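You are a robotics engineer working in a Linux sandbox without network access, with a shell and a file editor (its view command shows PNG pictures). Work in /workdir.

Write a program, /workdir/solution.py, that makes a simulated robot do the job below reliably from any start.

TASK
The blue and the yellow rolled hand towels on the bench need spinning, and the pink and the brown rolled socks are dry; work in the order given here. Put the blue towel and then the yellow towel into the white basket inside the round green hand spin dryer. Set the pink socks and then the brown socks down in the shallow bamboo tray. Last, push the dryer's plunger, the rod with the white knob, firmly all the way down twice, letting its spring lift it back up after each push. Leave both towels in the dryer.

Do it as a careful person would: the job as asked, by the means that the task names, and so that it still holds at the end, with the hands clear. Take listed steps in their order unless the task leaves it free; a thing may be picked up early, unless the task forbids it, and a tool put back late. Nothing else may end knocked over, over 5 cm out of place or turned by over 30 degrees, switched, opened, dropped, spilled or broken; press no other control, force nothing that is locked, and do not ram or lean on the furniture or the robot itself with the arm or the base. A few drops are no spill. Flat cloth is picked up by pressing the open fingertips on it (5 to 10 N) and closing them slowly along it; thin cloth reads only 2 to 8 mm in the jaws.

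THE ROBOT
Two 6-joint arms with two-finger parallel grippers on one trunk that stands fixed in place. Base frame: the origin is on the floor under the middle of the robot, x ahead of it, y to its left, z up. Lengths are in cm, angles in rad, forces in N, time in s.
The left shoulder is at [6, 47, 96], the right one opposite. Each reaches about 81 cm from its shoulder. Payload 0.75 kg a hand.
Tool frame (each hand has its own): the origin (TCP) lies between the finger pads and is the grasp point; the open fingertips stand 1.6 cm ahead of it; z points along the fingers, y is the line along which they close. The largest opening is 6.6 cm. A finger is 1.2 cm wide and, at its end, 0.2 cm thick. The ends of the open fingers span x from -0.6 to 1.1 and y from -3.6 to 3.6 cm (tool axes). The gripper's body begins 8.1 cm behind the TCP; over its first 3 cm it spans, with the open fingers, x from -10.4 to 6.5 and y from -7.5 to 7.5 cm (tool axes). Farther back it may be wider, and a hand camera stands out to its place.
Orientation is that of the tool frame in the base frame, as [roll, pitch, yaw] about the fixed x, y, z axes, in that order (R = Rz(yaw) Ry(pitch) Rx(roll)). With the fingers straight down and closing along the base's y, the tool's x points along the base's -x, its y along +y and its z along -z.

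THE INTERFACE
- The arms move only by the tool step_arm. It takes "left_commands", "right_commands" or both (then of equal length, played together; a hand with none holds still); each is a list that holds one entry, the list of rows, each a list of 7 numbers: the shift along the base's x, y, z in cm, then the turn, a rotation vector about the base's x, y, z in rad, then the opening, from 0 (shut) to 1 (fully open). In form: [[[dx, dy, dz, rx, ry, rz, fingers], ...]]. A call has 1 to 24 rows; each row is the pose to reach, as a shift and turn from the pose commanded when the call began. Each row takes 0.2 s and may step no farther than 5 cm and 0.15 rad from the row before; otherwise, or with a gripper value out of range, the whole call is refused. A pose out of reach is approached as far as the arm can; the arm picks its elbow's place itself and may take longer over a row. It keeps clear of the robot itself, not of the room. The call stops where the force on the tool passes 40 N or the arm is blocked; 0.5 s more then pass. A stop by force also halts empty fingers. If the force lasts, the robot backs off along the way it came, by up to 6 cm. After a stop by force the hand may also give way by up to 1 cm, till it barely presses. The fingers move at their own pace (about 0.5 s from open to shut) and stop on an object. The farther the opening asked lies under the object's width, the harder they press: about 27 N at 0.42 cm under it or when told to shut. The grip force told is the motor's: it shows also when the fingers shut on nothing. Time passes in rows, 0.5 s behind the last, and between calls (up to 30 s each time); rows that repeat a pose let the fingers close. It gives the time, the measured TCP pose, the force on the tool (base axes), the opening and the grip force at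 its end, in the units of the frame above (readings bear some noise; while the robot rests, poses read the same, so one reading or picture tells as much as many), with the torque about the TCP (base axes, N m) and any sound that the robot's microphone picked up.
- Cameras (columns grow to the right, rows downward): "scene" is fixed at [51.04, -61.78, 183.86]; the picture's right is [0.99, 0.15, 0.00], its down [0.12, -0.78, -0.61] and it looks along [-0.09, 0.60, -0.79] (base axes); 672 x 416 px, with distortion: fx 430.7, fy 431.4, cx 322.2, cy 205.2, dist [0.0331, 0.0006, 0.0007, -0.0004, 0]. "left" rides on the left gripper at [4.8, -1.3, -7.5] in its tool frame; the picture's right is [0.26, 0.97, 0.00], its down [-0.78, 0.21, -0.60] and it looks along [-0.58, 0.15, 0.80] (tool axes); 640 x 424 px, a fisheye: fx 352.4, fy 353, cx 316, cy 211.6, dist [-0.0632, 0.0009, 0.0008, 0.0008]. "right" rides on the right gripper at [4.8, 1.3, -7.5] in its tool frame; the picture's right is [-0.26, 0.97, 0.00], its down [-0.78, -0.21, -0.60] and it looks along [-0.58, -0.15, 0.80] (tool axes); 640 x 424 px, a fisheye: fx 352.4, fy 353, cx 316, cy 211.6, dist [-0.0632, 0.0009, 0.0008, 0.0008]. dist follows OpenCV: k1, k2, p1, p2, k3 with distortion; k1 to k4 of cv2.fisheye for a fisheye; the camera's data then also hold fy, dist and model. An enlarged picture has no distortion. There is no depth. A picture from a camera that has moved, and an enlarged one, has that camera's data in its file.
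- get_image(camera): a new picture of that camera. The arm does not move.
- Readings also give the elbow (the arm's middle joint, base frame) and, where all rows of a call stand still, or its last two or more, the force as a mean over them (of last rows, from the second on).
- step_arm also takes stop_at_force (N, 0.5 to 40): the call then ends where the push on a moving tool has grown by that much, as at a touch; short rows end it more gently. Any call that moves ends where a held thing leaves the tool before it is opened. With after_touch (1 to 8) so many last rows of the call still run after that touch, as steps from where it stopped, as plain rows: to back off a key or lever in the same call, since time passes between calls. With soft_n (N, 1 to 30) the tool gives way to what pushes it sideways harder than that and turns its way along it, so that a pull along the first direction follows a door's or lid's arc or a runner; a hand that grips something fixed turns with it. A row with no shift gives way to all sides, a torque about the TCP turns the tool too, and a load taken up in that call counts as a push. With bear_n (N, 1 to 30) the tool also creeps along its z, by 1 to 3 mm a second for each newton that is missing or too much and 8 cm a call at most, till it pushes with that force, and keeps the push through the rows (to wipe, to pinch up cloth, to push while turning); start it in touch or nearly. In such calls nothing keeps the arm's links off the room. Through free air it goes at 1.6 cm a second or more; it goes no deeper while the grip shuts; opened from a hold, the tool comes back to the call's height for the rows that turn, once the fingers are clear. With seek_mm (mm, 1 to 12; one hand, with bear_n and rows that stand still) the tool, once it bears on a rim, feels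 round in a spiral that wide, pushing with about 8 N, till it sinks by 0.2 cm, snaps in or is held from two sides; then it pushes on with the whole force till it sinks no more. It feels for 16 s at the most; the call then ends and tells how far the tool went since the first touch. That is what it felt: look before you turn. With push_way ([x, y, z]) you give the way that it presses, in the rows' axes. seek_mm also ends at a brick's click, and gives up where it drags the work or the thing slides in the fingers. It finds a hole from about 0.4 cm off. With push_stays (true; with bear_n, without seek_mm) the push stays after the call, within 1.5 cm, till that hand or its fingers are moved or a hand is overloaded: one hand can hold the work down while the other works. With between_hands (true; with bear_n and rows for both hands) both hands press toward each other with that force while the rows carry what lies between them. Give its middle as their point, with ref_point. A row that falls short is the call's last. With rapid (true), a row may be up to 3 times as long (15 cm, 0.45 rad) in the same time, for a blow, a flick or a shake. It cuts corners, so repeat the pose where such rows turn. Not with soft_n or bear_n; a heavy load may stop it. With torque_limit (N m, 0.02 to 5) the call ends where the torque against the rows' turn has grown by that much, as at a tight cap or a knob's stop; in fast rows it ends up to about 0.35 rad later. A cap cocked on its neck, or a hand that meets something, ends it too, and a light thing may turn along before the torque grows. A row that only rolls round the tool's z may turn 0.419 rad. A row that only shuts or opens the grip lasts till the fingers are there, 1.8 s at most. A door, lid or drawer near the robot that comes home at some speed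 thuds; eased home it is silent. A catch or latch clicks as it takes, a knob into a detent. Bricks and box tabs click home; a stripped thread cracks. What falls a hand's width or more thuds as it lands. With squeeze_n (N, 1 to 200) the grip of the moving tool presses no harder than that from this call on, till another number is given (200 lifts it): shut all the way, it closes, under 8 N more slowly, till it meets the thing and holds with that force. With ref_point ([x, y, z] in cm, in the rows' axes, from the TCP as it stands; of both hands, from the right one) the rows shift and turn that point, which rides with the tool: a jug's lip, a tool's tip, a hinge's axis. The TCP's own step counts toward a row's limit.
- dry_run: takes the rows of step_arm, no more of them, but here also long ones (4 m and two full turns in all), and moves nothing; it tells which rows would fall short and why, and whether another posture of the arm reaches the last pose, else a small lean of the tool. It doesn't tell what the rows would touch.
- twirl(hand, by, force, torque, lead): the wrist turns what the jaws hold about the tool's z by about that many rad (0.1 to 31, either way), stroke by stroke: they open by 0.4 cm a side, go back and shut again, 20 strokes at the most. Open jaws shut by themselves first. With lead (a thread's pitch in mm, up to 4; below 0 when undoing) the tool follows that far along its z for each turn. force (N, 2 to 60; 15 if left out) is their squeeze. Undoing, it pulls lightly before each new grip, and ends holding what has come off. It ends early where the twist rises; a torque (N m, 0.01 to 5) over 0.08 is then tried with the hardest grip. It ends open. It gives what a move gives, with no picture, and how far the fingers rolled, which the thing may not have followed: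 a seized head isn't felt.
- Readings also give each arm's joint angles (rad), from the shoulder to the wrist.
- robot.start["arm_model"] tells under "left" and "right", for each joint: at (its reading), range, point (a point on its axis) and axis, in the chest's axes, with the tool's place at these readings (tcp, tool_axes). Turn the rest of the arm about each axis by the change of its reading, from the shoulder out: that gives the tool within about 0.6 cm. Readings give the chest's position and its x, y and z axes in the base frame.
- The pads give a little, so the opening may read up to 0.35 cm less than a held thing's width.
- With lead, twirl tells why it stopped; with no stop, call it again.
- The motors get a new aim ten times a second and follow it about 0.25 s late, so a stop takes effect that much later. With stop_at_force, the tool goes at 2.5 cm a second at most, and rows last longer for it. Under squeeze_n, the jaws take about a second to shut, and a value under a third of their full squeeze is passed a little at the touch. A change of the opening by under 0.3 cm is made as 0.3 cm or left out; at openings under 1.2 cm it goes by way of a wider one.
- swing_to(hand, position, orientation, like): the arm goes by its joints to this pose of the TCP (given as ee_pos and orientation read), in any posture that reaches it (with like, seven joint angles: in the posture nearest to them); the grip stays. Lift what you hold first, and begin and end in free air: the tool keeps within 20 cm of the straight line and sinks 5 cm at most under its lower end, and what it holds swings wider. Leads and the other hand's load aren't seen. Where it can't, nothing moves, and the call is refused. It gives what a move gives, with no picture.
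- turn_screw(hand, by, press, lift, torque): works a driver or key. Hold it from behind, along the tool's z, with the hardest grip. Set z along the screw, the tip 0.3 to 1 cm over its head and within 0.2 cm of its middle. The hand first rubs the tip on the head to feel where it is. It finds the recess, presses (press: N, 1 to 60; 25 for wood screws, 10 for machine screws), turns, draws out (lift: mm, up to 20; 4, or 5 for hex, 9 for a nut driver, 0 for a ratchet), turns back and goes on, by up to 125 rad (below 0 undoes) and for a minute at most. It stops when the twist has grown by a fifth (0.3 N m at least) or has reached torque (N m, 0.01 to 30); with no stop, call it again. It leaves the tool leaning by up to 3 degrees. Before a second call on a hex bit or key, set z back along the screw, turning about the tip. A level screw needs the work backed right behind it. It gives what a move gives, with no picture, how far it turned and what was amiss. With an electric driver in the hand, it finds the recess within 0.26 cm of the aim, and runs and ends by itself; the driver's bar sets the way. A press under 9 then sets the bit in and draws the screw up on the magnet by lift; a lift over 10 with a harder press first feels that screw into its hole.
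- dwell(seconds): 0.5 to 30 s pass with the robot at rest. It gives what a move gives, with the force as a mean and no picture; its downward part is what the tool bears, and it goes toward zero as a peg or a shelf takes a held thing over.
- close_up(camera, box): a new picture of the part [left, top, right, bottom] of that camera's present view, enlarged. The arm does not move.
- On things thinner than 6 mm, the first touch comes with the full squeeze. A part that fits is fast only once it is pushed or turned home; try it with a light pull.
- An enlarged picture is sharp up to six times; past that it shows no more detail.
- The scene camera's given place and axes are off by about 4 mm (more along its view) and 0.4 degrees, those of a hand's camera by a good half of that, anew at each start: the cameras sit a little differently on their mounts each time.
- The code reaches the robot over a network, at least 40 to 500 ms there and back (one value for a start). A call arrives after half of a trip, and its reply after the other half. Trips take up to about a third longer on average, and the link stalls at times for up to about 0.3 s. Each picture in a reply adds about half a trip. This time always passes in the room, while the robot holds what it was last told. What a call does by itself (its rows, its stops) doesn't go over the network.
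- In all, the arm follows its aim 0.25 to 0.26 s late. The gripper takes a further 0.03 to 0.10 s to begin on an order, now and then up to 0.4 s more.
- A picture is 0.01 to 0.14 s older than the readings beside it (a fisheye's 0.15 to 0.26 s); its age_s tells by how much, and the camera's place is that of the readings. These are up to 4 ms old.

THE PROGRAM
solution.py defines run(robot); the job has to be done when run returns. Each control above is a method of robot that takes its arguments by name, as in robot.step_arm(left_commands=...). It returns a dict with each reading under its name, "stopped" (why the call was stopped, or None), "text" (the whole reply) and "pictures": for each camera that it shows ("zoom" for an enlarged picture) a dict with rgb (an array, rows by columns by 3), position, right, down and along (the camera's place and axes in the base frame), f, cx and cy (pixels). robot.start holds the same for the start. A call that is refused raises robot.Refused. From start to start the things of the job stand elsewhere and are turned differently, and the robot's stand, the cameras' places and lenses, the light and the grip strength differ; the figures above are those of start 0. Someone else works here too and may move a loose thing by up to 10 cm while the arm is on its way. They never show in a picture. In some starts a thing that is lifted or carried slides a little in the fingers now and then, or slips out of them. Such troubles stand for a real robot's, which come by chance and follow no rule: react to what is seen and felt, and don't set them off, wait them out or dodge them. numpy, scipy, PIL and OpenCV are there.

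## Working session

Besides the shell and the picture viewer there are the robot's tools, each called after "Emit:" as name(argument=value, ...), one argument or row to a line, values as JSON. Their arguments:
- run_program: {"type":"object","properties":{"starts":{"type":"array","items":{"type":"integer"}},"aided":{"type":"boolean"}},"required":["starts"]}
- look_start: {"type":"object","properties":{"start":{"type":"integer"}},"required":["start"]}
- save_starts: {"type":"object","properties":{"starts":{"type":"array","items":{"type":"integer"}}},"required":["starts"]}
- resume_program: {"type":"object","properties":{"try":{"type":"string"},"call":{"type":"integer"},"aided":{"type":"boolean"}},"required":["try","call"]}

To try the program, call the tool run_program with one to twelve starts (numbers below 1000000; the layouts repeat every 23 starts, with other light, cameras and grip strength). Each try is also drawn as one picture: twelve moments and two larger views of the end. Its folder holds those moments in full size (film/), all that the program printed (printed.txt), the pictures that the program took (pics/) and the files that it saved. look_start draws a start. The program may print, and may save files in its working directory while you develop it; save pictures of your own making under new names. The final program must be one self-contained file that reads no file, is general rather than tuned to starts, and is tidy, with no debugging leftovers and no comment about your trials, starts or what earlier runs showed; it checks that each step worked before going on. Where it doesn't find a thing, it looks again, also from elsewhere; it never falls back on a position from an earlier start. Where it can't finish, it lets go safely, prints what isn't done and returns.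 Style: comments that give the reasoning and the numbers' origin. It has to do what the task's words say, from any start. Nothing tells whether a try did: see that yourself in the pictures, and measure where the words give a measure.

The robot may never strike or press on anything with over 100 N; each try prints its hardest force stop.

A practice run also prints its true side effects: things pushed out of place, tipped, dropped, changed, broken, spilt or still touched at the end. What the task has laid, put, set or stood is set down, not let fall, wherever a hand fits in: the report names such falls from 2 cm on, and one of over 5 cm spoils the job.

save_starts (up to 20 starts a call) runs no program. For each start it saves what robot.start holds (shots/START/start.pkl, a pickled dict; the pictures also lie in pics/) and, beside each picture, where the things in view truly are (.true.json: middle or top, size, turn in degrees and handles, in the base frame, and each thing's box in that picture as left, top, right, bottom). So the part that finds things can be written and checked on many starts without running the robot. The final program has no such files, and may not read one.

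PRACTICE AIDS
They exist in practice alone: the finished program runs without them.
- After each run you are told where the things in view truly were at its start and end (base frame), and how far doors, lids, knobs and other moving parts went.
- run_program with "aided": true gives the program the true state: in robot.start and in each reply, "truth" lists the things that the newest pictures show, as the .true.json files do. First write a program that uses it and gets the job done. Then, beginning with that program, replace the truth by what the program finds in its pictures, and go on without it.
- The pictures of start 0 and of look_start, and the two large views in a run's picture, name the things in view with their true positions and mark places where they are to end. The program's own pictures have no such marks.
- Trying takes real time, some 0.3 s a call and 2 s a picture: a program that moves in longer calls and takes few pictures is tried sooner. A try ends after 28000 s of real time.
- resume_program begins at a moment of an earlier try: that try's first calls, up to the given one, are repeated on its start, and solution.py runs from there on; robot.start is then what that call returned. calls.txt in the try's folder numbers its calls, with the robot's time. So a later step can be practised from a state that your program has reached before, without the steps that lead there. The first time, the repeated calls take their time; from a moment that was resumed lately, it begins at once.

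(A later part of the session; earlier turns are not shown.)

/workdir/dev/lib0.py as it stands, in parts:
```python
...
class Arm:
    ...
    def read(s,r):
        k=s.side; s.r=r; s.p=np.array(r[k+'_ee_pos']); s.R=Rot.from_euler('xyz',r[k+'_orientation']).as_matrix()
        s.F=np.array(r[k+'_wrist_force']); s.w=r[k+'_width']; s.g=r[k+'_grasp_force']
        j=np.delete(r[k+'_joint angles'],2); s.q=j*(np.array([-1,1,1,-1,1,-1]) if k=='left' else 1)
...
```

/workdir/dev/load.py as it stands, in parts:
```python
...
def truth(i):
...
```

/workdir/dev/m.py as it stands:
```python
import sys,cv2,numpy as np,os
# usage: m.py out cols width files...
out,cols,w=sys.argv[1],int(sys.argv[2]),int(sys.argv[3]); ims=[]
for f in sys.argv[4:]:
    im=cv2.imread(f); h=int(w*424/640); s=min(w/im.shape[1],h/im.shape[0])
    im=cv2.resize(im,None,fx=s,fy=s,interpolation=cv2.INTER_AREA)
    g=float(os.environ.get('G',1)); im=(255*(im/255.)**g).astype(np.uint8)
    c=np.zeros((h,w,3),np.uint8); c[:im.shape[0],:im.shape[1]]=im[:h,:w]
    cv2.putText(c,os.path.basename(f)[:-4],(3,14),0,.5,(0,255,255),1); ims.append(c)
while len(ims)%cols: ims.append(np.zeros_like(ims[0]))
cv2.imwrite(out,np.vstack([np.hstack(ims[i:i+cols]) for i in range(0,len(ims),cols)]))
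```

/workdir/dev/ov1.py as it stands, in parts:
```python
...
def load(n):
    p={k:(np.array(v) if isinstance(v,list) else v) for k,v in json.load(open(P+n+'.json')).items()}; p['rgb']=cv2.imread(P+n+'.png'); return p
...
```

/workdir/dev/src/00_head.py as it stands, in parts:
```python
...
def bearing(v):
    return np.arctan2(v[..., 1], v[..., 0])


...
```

```bash
cd /workdir; cat dev/t4.py; cat dev/p3.py; cat dev/t6.py; cat runs/005_start19/printed.txt | cut -c1-220 | head -90
```

```text
from load import *
import time
rng=np.random.default_rng(0)
def minimise(cost,low,high,n=3000,rounds=6):
    low,high=np.array(low,float),np.array(high,float); x=rng.uniform(low,high,(n,len(low))); c=cost(x)
    for k in range(rounds):
        i=np.argsort(c)[:20]; y=np.clip(np.repeat(x[i],25,0)+rng.normal(size=(500,len(low)))*(high-low)*.1*.6**k,low,high)
        x,c=np.concatenate([x[i],y]),np.concatenate([c[i],cost(y)])
    return x[c.argmin()],c.min()
def frame(yaw,lean,pitch): return about(2,yaw)@about(0,np.pi+lean)@about(1,pitch)
def ev(side,p,R,body,ob):
    q,b=inverse(side,p,R); g=ob.gaps(body.centres(q),body.radii)
    return b,g[0].min(-1),g[1].min(-1),g[2][...,body.load.stop:].min(-1)
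def pen(b,h,s,f): return 20*b+np.maximum(3-h,0)**2+2*np.maximum(1.2-s,0)**2+30*np.maximum(.4-f,0)**2
for i in range(23):
    T=truth(i); tub=T['tub'].centre; pb=bearing(T['knob'].centre-tub); tray=np.array([*T['tray'][:2],np.pi/2]); out=f'{i:2d}'
    for side in SIDES:
        ob=Obstacles(tub,pb,tray,[]); 
        body=Body(side,4.5,Cylinder([0,0,.3],[1,0,0],2.1,6.25))
        def pose(x):
            R=frame(x[:,0],x[:,1],x[:,2]); a=heading(x[:,0]); c=tub*[1,1,0]+[0,0,92.5]+a*x[:,3:4]+np.cross(UP,a)*x[:,4:5]; return c,R
        def cost(x): return pen(*ev(side,*pose(x),body,ob))+np.maximum(2.8-abs(x[:,4]),0)**2*3
        x,c=minimise(cost,[-np.pi,-.8,-.0,-4,-5],[np.pi,.8,.0,4,5]); e=ev(side,*pose(x[None]),body,ob)
        out+=f' bask{side[0]} '+(f'{e[1][0]:.1f}' if e[0][0]<.05 and e[1][0]>-1 else ' - ')
    for name in ['blue','yellow','pink','brown']:
        order=['blue','yellow','pink','brown']; roll=T[name]; ob=Obstacles(tub,pb,tray,[T[k] for k in order[order.index(name)+1:]]); ob.back=T['tray'][0]+21
        for side in SIDES if name in order[:2] else SIDES[:1]:
            body=Body(side,6.6)
            def pose(x):
                yaw=bearing(roll.axis)+np.pi*(x[:,0]>0); R=frame(yaw+x[:,5],x[:,1],x[:,2]); return roll.centre+heading(yaw)*x[:,3:4]+x[:,4:5]*UP,R
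            def cost(x): return pen(*ev(side,*pose(x),body,ob))+x[:,1]**2*3+x[:,2]**2+.02*x[:,3]**2+x[:,4]**2+5*x[:,5]**2
            m=roll.half-1.8
            x,c=minimise(cost,[-1,-.6,-1.3,-m,0,-.3],[1,.6,1.3,m,1.2,.3]); e=np.array(ev(side,*pose(x[None]),body,ob))[:,0]
            out+=f' |{name[:2]}{side[0].upper()} '+(f'l{np.degrees(x[1]):.0f} p{np.degrees(x[2]):.0f} s{x[3]:.0f} k{np.degrees(x[5]):.0f} u{x[4]:.1f} h{min(e[1],9):.1f} s{min(e[2],9):.1f}' if e[0]<.05 and e[1]>-2 and e[3]>0 else '-')
    print(out,flush=True)
def proj(p,X):
    d=np.asarray(X,float)-p['position']; z=d@p['along']
    return np.array([p['cx']+p['f']*(d@p['right'])/z,p['cy']+p['f']*(d@p['down'])/z])
def run(robot):
    s=robot.start; L,A=Arm(robot,'left'),Arm(robot,'right'); log=[]; sc=s['pictures']['scene']
    def zoom(X,h,tag,A):
        u,v=proj(sc,X); r=robot.close_up(camera='scene',box=[int(max(0,u-h*1.6)),int(max(0,v-h)),int(min(672,u+h*1.6)),int(min(416,v+h))])
        log.append(dict(tag=tag,side=A.side,pic=r['pictures']['zoom'],p=A.p,R=A.R,q=A.q,F=A.F,w=A.w)); return r
    def snap(A,tag):
        r=robot.get_image(camera=A.side); log.append(dict(tag=tag,side=A.side,pic=r['pictures'][A.side],p=A.p,R=A.R,q=A.q,F=A.F,w=A.w)); return r
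    p=np.array([66,12,104.]); v=p+[-8,6,4]-sc['position']; v/=np.linalg.norm(v)
    z=np.array([.75,-.55,0]); z[2]=-(z@v)/v[2]; z/=np.linalg.norm(z); R=np.stack([v,np.cross(z,v),z],1)
    for k,spin in enumerate([0,90]):
        L.joint(p,R@Rz(np.radians(spin))); L.show(); zoom(p-14*z,85,f'hand{k}',L)
    L.grip(0); zoom(p-14*z,85,'shut90',L); snap(L,'shut'); L.joint(p,R); zoom(p-14*z,85,'shut0',L); L.grip(1)
    pink=things(s,'rolled sock pair')[0]; yel=things(s,'rolled hand towel')[1]
    for t,name,idx,off in [(pink,'rolled sock pair',0,0),(things(s,'rolled hand towel')[0],'rolled hand towel',0,3.5)]:
        c=np.array(t['centre']); x=axis(t); x*=-np.sign(x@(c-SH['left'])); R=np.stack([x,np.cross(-UP,x),-UP],1); c=c+off*x
        L.joint(c+[0,0,15],R); L.shift([0,0,-10]); L.shift(c+[0,0,.2]-L.p)
        for n in (5,10,15):
            L.grip(0,squeeze_n=n); L.show(f'squeeze {n}'); 
            if n==10:
                L.shift([0,0,8]); L.show('up'); print(things(zoom(c+[0,0,10],50,'lift',L),name)[idx]); snap(L,'held'); L.shift([0,0,-7])
        L.shift([0,0,-4],step=.5,stop_at_force=6); L.show('touch'); print(L.r['text'][:300])
        L.grip(.5); L.show('half'); L.grip(1); L.shift([0,0,15]); print(things(zoom(c,50,'left',L),name)[idx])
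    k=np.array(things(s,'spinner plunger')[0]['handles'][0])
    A.joint(k+[0,0,8],orient('right',k,0,0)); snap(A,'knob'); A.grip(.3); A.shift([0,0,-3]); A.shift(k+[0,0,3]-A.p); A.show('over'); snap(A,'knob2')
    for i in range(13):
        ok=A.shift([0,0,-1]); A.show('push')
        if i%3==0 or not ok: print(things(zoom(k,50,'push',A),'spinner plunger')[0]['now'])
        if not ok: print(A.r['text'][:400]); break
    A.shift(k+[0,0,6]-A.p); A.show('up'); print(things(zoom(k,50,'end',A),'spinner plunger')[0]['now'])
    pickle.dump((s,log),open('log.pkl','wb'))
from load import *
import time,sys
wrap=lambda a,m=180:(np.degrees(a)+m/2)%m-m/2
for i in range(int(sys.argv[1]),int(sys.argv[2])):
    t0=time.time(); p=Picture(start(i)['pictures']['scene']); T=truth(i); tub,ts=find_tub(p)
    if tub is None: print(i,'NO TUB'); continue
    o=f'{i:2d} tub{(tub.centre-T["tub"].centre)[:2].round(1)}{ts:.1f}'
    A=np.radians(np.arange(0,360,1.)); sc=plunger_agreement(p,tub,A); b=A[sc.argmax()]; sc=sc.max(); o+=f' pl{wrap(b-bearing(T["knob"].centre-T["tub"].centre),360):.0f}/{sc:.2f}'
    if len(sys.argv)>3: tr,sc=find_tray(p,np.array([50,15.]),45,.35); o+=f' tray{(tr[:2]-T["tray"][:2]).round(1)}{wrap(tr[2]-np.pi/2):.0f}/{sc:.2f}'
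    for c in ROLL_SIZE:
        r=find_roll(p,c,tub); sh=r and r.share; r=r and r.roll
        o+=f' {c[:2]}'+('-' if r is None else f'{(r.centre-T[c].centre-tub.centre+T['tub'].centre)[:2].round(1)}{wrap(bearing(r.axis)-bearing(T[c].axis)):.0f}/{sh:.1f}')
    print(o.replace('. ','.0 ').replace('.]','.0]').replace('0.','.').replace('  ',' ').replace('[ ','[').replace(' ]',']'),f'{time.time()-t0:.0f}s',flush=True)
 t 3.6 p [ 65.8   12.27 103.21] p-cmd [-0.2   0.27 -0.79] dR [0.3 1.2 0.2] F [-20.   11.3  -3.3] w 6.6 0.0
 t 6.8 p [ 65.81  12.01 103.17] p-cmd [-0.19  0.01 -0.83] dR [ 0.2  1.6 -0.5] F [-8.2  3.9  1.3] w 6.6 0.0
squeeze 5 t 22.2 p [42.47 21.04 87.69] p-cmd [0.03 0.19 0.1 ] dR [ 0.7 -0.1  0.1] F [-5.7  3.7  1.6] w 4.28 2.7
squeeze 10 t 23.6 p [42.47 21.03 87.68] p-cmd [0.03 0.18 0.09] dR [ 0.7 -0.1  0.1] F [-3.7  4.2  2.7] w 3.66 6.2
up t 25.0 p [42.13 21.15 93.66] p-cmd [-0.31  0.3  -1.93] dR [2.4 2.  0.3] F [ 2.3  0.  -8.7] w 3.16 8.8
{'name': 'rolled sock pair', 'centre': [42.1, 21.1, 93.8], 'corners': [[46.9, 22.4, 94.1], [42.6, 26.0, 93.5], [37.3, 19.8, 93.4], [41.5, 16.3, 94.3]], 'top_z': 96.7}
squeeze 15 t 27.6 p [42.1  21.08 88.61] p-cmd [-0.34  0.23  0.02] dR [0.9 0.1 0.1] F [ 2.6 -1.4  4.3] w 2.8 10.6
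STOP stopped in row 7 (left hand): the force on the tool changed by as much as was asked; the commanded pose now lies on the row's line, as far along as the tool got
touch t 29.6 p [42.27 20.93 86.84] p-cmd [0. 0. 0.] dR [0. 0. 0.] F [-2.3  2.1 -0.1] w 2.76 11.1
t: 29.6
left_ee_pos: [42.27, 20.93, 86.84]
left_orientation: [3.142, 0.012, -2.267]
left_wrist_force: [-2.3, 2.1, -0.1]
left_wrist_torque: [-0.25, -0.14, 0.01]
left_width: 2.76
left_grasp_force: 11.1
left_joint angles: [0.628, 0.436, 0.0, 1.616, -0.012, 1.091, 1.508]
left_elbow: [20.6, 36.39, 120.68
half t 30.8 p [42.3  20.94 86.87] p-cmd [0.03 0.01 0.03] dR [ 0.1 -0.   0. ] F [ 1.  -0.6  2.3] w 3.3 7.6
{'name': 'rolled sock pair', 'centre': [42.4, 21.0, 87.9], 'corners': [[47.4, 22.6, 88.4], [43.0, 26.1, 88.4], [37.5, 19.4, 87.3], [41.9, 15.8, 88.4]], 'top_z': 90.6}
squeeze 5 t 41.8 p [40.47  7.22 87.61] p-cmd [-0.08  0.17 -0.84] dR [ 0.4  0.8 -0. ] F [ 5.5 -6.7  0.9] w 2.96 2.9
squeeze 10 t 43.1 p [40.42  7.22 87.63] p-cmd [-0.13  0.17 -0.82] dR [ 0.3  1.  -0. ] F [-6.8  7.4 -0.1] w 2.16 6.9
up t 44.6 p [40.56  7.14 94.33] p-cmd [ 0.01  0.09 -2.12] dR [ 1.4  1.8 -0. ] F [ 1.  -0.9 -8.1] w 1.8 8.5
{'name': 'rolled hand towel', 'centre': [44.1, 8.2, 93.6], 'corners': [[50.7, 7.9, 93.4], [49.5, 12.0, 93.5], [37.9, 8.1, 94.4], [38.8, 4.9, 92.9]], 'top_z': 96.1}
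squeeze 15 t 47.2 p [40.63  7.03 89.48] p-cmd [ 0.08 -0.02  0.03] dR [-0.2  0.3 -0. ] F [-2.3  4.   0.6] w 1.52 11.8
STOP stopped in row 2 (left hand): the force on the tool changed by as much as was asked; the commanded pose now lies on the row's line, as far along as the tool got
touch t 48.3 p [40.5   7.13 89.32] p-cmd [0. 0. 0.] dR [0. 0. 0.] F [-9.2 12.6 -4.7] w 1.52 11.4
t: 48.3
left_ee_pos: [40.5, 7.13, 89.32]
left_orientation: [3.138, -0.009, -2.81]
left_wrist_force: [-9.2, 12.6, -4.7]
left_wrist_torque: [-0.24, -0.24, -0.02]
left_width: 1.52
left_grasp_force: 11.4
left_joint angles: [0.853, 0.682, 0.0, 1.098, 0.009, 1.368, 1.183]
left_elbow: [21.5, 29.31, 115.5]

half t 50.0 p [40.54  7.11 89.43] p-cmd [ 0.04 -0.02  0.11] dR [0. 0. 0.] F [-2.4  3.5 -0.5] w 3.36 1.5
{'name': 'rolled hand towel', 'centre': [43.5, 8.0, 87.2], 'corners': [[50.2, 7.9, 86.8], [48.9, 11.9, 86.8], [36.9, 8.1, 86.8], [38.2, 4.1, 87.6]], 'top_z': 89.3}
over t 58.6 p [ 45.48 -31.54 110.45] p-cmd [ 0.39  0.4  -1.49] dR [-0.4  1.8 -0. ] F [22.2  9.3 11.8] w 1.96 0.1
push t 59.6 p [ 45.45 -31.6  109.53] p-cmd [ 0.36  0.34 -1.41] dR [-0.4  1.9 -0. ] F [22.7  9.9 11.3] w 1.96 0.0
-0.0
push t 60.6 p [ 45.33 -31.66 109.01] p-cmd [ 0.24  0.28 -0.93] dR [-0.1  0.9 -0. ] F [19.9  9.3 12.8] w 1.96 0.3
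push t 61.4 p [ 45.3  -31.69 108.56] p-cmd [ 0.21  0.25 -0.38] dR [ 0.3  0.1 -0. ] F [18.4  8.5 18.1] w 1.96 0.2
push t 62.2 p [ 45.3  -31.69 107.77] p-cmd [ 0.21  0.25 -0.17] dR [ 0.3  0.  -0. ] F [15.   6.2 13.3] w 1.96 0.0
1.43
push t 63.2 p [ 45.3  -31.68 106.84] p-cmd [ 0.21  0.26 -0.1 ] dR [ 0.4 -0.1 -0. ] F [17.   6.  15.8] w 1.96 0.4
push t 64.0 p [ 45.27 -31.69 105.84] p-cmd [ 0.18  0.25 -0.1 ] dR [ 0.4 -0.4 -0.1] F [19.   6.  16.4] w 1.96 0.0
push t 65.0 p [ 45.26 -31.7  105.09] p-cmd [0.17 0.24 0.15] dR [ 0.5 -0.5 -0.1] F [18.1  6.2 16.8] w 1.94 0.1
4.12
push t 66.0 p [ 45.26 -31.7  104.34] p-cmd [0.17 0.24 0.4 ] dR [ 0.7 -1.  -0.1] F [19.7  8.7 17.7] w 1.96 0.6
push t 66.8 p [ 45.25 -31.72 103.62] p-cmd [0.16 0.22 0.68] dR [ 0.7 -1.2 -0.1] F [16.1  7.8 18.4] w 1.96 0.3
push t 67.6 p [ 45.23 -31.67 102.85] p-cmd [0.14 0.27 0.91] dR [ 0.9 -1.5 -0.1] F [13.3  5.7 19.9] w 1.96 0.2
6.28
push t 68.6 p [ 45.24 -31.7  102.1 ] p-cmd [0.15 0.24 1.16] dR [ 1.  -1.6 -0.1] F [13.1  4.8 24. ] w 1.94 0.1
push t 69.5 p [ 45.22 -31.71 102.11] p-cmd [0.13 0.23 2.17] dR [ 1.5 -2.9 -0.1] F [13.9  4.3 34.3] w 1.92 0.0
STOP stopped in row 1 (right hand): the force on the tool passed its limit at 40 N (the readings are from after the stop); the commanded pose is now the measured one
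push t 70.4 p [ 45.16 -31.71 102.57] p-cmd [0. 0. 0.] dR [0. 0. 0.] F [-3.9 -1.3  5.2] w 1.92 0.0
6.53
t: 70.4
left_ee_pos: [40.82, 7.01, 104.91]
left_orientation: [-3.134, -0.002, -2.81]
left_wrist_force: [-8.7, 10.8, -8.0]
left_wrist_torque: [-0.24, -0.09, -0.07]
left_width: 6.6
left_grasp_force: 0.1
left_joint angles: [0.852, 0.778, 0.0, 0.391, 0.007, 1.967, 1.185]
left_elbow: [22.71, 28.0, 113.21]
right_ee_pos: [45.16, -31.71, 102.57]
right_orientation: [3.135, 0.078, -2.77]
right_wrist_force: 
up t 72.4 p [ 45.52 -31.61 113.34] p-cmd [ 0.02 -0.11 -0.16] dR [-0.2  0.2  0.1] F [-18.   -8.1 -14. ] w 1.96 0.0
-0.0
```

```bash
cd /workdir/dev; cat > t8.py <<'E'
exec(open('load.py').read())
for i in range(23):
    T=truth(i); k=T['knob'].centre-T['tub'].centre
    print(i,'tub',T['tub'].centre[:2],'pl',round(np.degrees(bearing(k))),'tray',T['tray'][:2],' '.join(f"{c} {T[c].centre[0]:.0f},{T[c].centre[1]:.0f}@{np.degrees(bearing(T[c].axis))%180:.0f}" for c in ROLL_SIZE))
E
python3 t8.py
```

```text
0 tub [ 55.5 -15. ] pl -90 tray [67. 30.] blue 44,12@93 yellow 60,11@144 pink 53,23@15 brown 53,32@2
1 tub [ 50.5 -20. ] pl -90 tray [62. 25.] blue 41,5@111 yellow 60,10@2 pink 49,21@80 brown 43,32@115
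2 tub [ 40.5 -20. ] pl -90 tray [52. 25.] blue 31,8@135 yellow 62,3@144 pink 33,24@10 brown 32,37@105
3 tub [ 47.41 -20.1 ] pl -86 tray [62. 35.] blue 42,14@138 yellow 61,10@133 pink 49,26@178 brown 43,39@98
4 tub [ 40.5 -20. ] pl -90 tray [52. 25.] blue 37,7@20 yellow 59,7@153 pink 32,17@51 brown 34,38@34
5 tub [ 45.5 -35. ] pl -90 tray [57. 10.] blue 38,-10@167 yellow 65,-17@116 pink 43,6@71 brown 35,21@0
6 tub [ 40.5 -20. ] pl -90 tray [52. 25.] blue 31,7@103 yellow 52,8@148 pink 33,22@39 brown 33,34@168
7 tub [ 45.5 -25. ] pl -90 tray [57. 20.] blue 42,-0@45 yellow 57,4@172 pink 38,20@1 brown 38,31@49
8 tub [ 40.5 -20. ] pl -90 tray [52. 25.] blue 34,4@13 yellow 52,6@111 pink 34,14@176 brown 39,25@70
9 tub [ 40.5 -30. ] pl -90 tray [52. 15.] blue 34,-5@1 yellow 54,-4@30 pink 37,6@1 brown 38,18@28
10 tub [ 52.63 -30.5 ] pl 88 tray [67. 20.] blue 50,2@115 yellow 62,2@125 pink 53,18@88 brown 51,35@173
11 tub [45.5 -5. ] pl -90 tray [57. 40.] blue 42,17@173 yellow 70,21@74 pink 39,32@50 brown 37,43@26
12 tub [ 40.5 -20. ] pl -90 tray [52. 25.] blue 39,7@126 yellow 58,7@44 pink 38,19@2 brown 36,29@158
13 tub [ 40.5 -10. ] pl -90 tray [52. 35.] blue 44,16@149 yellow 63,16@125 pink 30,32@93 brown 33,46@113
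14 tub [ 45.5 -35. ] pl -90 tray [57. 10.] blue 38,-11@35 yellow 54,-8@3 pink 38,5@28 brown 43,17@72
15 tub [ 40.5 -35. ] pl -90 tray [52. 10.] blue 43,-10@154 yellow 58,-7@167 pink 37,11@114 brown 43,26@2
16 tub [ 55.5 -15. ] pl -90 tray [67. 30.] blue 44,12@87 yellow 62,11@2 pink 52,29@156 brown 47,40@98
17 tub [ 52.71 -13.4 ] pl -85 tray [67. 40.] blue 55,17@9 yellow 72,25@17 pink 57,25@4 brown 48,42@46
18 tub [ 45.5 -15. ] pl -90 tray [57. 30.] blue 39,12@97 yellow 50,11@12 pink 44,26@97 brown 36,38@73
19 tub [ 45.5 -15. ] pl -90 tray [57. 30.] blue 44,8@19 yellow 61,12@162 pink 42,21@50 brown 37,41@19
20 tub [ 43.42 -42.3 ] pl 91 tray [57. 10.] blue 40,-13@0 yellow 69,-15@88 pink 38,-2@160 brown 45,22@97
21 tub [32.11 -7.9 ] pl 87 tray [47. 40.] blue 27,25@171 yellow 60,17@17 pink 26,33@6 brown 33,43@18
22 tub [ 50.5 -20. ] pl -90 tray [62. 25.] blue 49,5@95 yellow 67,10@0 pink 44,20@38 brown 47,31@63
```

View /workdir/start0/pics/000_scene.png

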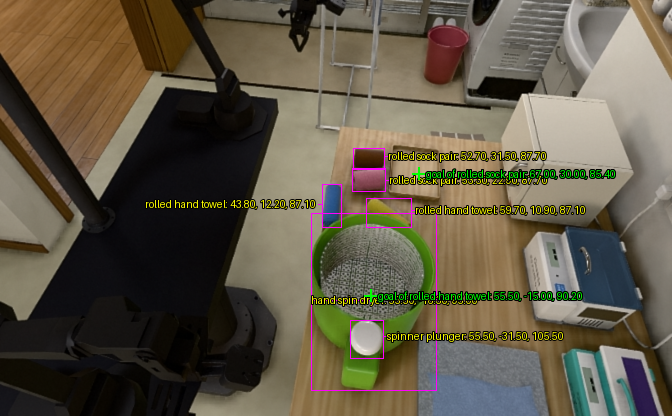

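```bash
cd /workdir/dev; python3 m.py a.png 2 672 ../shots/21/pics/000_scene.png ../shots/21/pics/000_left.png ../shots/20/pics/000_scene.png ../shots/11/pics/000_scene.png; head -c 1500 ../runs/005_start19/calls.txt; echo; cat t7.py; python3 - <<'E'
import pickle
s,log=pickle.load(open('/workdir/runs/005_start19/log.pkl','rb'))
print(s.keys()); 
for l in log: print(l['tag'],l['side'],l['pic']['rgb'].shape,[k for k in l['pic'] if k!='rgb'])
print(s['arm_model']['left'])
E
```

```text
1 3.6 s step_arm
2 3.7 s close_up
3 6.8 s step_arm
4 7.0 s close_up
5 8.5 s step_arm
6 8.6 s close_up
7 8.7 s get_image
8 11.8 s step_arm
9 12.0 s close_up
10 13.3 s step_arm
11 16.9 s step_arm
12 18.6 s step_arm
13 19.8 s step_arm
14 22.2 s step_arm
15 23.6 s step_arm
16 25.0 s step_arm
17 25.1 s close_up
18 25.3 s get_image
19 26.8 s step_arm
20 27.6 s step_arm
21 29.6 s step_arm
22 30.8 s step_arm
23 31.8 s step_arm
24 34.1 s step_arm
25 34.2 s close_up
26 35.7 s step_arm
27 37.3 s step_arm
28 38.4 s step_arm
29 41.8 s step_arm
30 43.1 s step_arm
31 44.6 s step_arm
32 44.7 s close_up
33 44.9 s get_image
34 46.3 s step_arm
35 47.2 s step_arm
36 48.3 s step_arm
37 50.0 s step_arm
38 51.0 s step_arm
39 53.3 s step_arm
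40 53.4 s close_up
41 55.4 s step_arm
42 55.5 s get_image
43 56.8 s step_arm
44 57.8 s step_arm
45 58.6 s step_arm
46 58.7 s get_image
47 59.6 s step_arm
48 59.7 s close_up
49 60.6 s step_arm
50 61.4 s step_arm
51 62.2 s step_arm
52 62.3 s close_up
53 63.2 s step_arm
54 64.0 s step_arm
55 65.0 s step_arm
56 65.1 s close_up
57 66.0 s step_arm
58 66.8 s step_arm
59 67.6 s step_arm
60 67.7 s close_up
61 68.6 s step_arm
62 69.5 s step_arm
63 70.4 s step_arm
64 70.5 s close_up
65 72.4 s step_arm
66 72.5 s close_up

from load import *
ims=[]
for i in (32,38,25,26):
    p=Picture(start(i)['pictures']['scene']); print(p.origin); ims+=[p.rgb[...,::-1],maskimg(p)]
cv2.imwrite('a.png',mont(ims,4,400))
P=np.array([start(i)['pictures']['scene']['position'] for i in range(40)]); print(P.min(0),P.max(0))
dict_keys(['stopped', 'text', 't', 'left_ee_pos', 'left_orientation', 'left_wrist_force', 'left_wrist_torque', 'left_width', 'left_grasp_force', 'left_joint angles', 'left_elbow', 'right_ee_pos', 'right_orientation', 'right_wrist_force', 'right_wrist_torque', 'right_width', 'right_grasp_force', 'right_joint angles', 'right_elbow', 'chest position', 'chest axes', 'truth', 'pictures', 'arm_model'])
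hand0 left (416, 672, 3) ['position', 'right', 'down', 'along', 'f', 'cx', 'cy', 'age_s']
hand1 left (416, 672, 3) ['position', 'right', 'down', 'along', 'f', 'cx', 'cy', 'age_s']
shut90 left (416, 672, 3) ['position', 'right', 'down', 'along', 'f', 'cx', 'cy', 'age_s']
shut left (424, 640, 3) ['position', 'right', 'down', 'along', 'f', 'cx', 'cy', 'fy', 'dist', 'model', 'age_s']
shut0 left (416, 672, 3) ['position', 'right', 'down', 'along', 'f', 'cx', 'cy', 'age_s']
lift left (416, 672, 3) ['position', 'right', 'down', 'along', 'f', 'cx', 'cy', 'age_s']
held left (424, 640, 3) ['position', 'right', 'down', 'along', 'f', 'cx', 'cy', 'fy', 'dist', 'model', 'age_s']
left left (416, 672, 3) ['position', 'right', 'down', 'along', 'f', 'cx', 'cy', 'age_s']
lift left (416, 672, 3) ['position', 'right', 'down', 'along', 'f', 'cx', 'cy', 'age_s']
held left (424, 640, 3) ['position', 'right', 'down', 'along', 'f', 'cx', 'cy', 'fy', 'dist', 'model', 'age_s']
left left (416, 672, 3) ['position', 'right', 'down', 'along', 'f', 'cx', 'cy', 'age_s']
knob right (424, 640, 3) ['position', 'right', 'down', 'along', 'f', 'cx', 'cy', 'fy', 'dist', 'model', 'age_s']
knob2 right (424, 640, 3) ['position', 'right', 'down', 'along', 'f', 'cx', 'cy', 'fy', 'dist', 'model', 'age_s']
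push right (416, 672, 3) ['position', 'right', 'down', 'along', 'f', 'cx', 'cy', 'age_s']
push right (416, 672, 3) ['position', 'right', 'down', 'along', 'f', 'cx', 'cy', 'age_s']
push right (416, 672, 3) ['position', 'right', 'down', 'along', 'f', 'cx', 'cy', 'age_s']
push right (416, 672, 3) ['position', 'right', 'down', 'along', 'f', 'cx', 'cy', 'age_s']
push right (416, 672, 3) ['position', 'right', 'down', 'along', 'f', 'cx', 'cy', 'age_s']
end right (416, 672, 3) ['position', 'right', 'down', 'along', 'f', 'cx', 'cy', 'age_s']
{'at': [0.00157, -0.33615, 0.0, 1.58424, -0.00227, 1.90136, 0.00192], 'range': [[-3.05433, 3.05433], [-1.81514, 1.22173], [0.0, 0.0], [0.03491, 3.10669], [-3.05433, 3.05433], [-1.8326, 2.19911], [-3.05433, 3.05433]], 'point': [[6.0, 47.0, -4.81], [6.0, 47.0, 0.0], [6.0, 47.0, 0.0], [1.73, 47.01, 30.29], [20.69, 46.98, 36.63], [30.18, 46.96, 39.8], [30.1, 46.99, 29.33]], 'axis': [[0.0, 0.0, -1.0], [0.0015, 1.0, 0.0], [0.0, 0.0, 0.0], [0.0015, 1.0, 0.0], [-0.9484, 0.0014, -0.3172], [0.0008, 1.0, 0.0021], [0.0077, -0.0021, 1.0]], 'slides': [False, False, False, False, False, False, False], 'tcp': [30.03, 47.01, 19.83], 'tool_axes': [[-1.0, -0.0019, 0.0069], [-0.0019, 1.0, 0.0021], [-0.0069, 0.0021, -1.0]]}
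```

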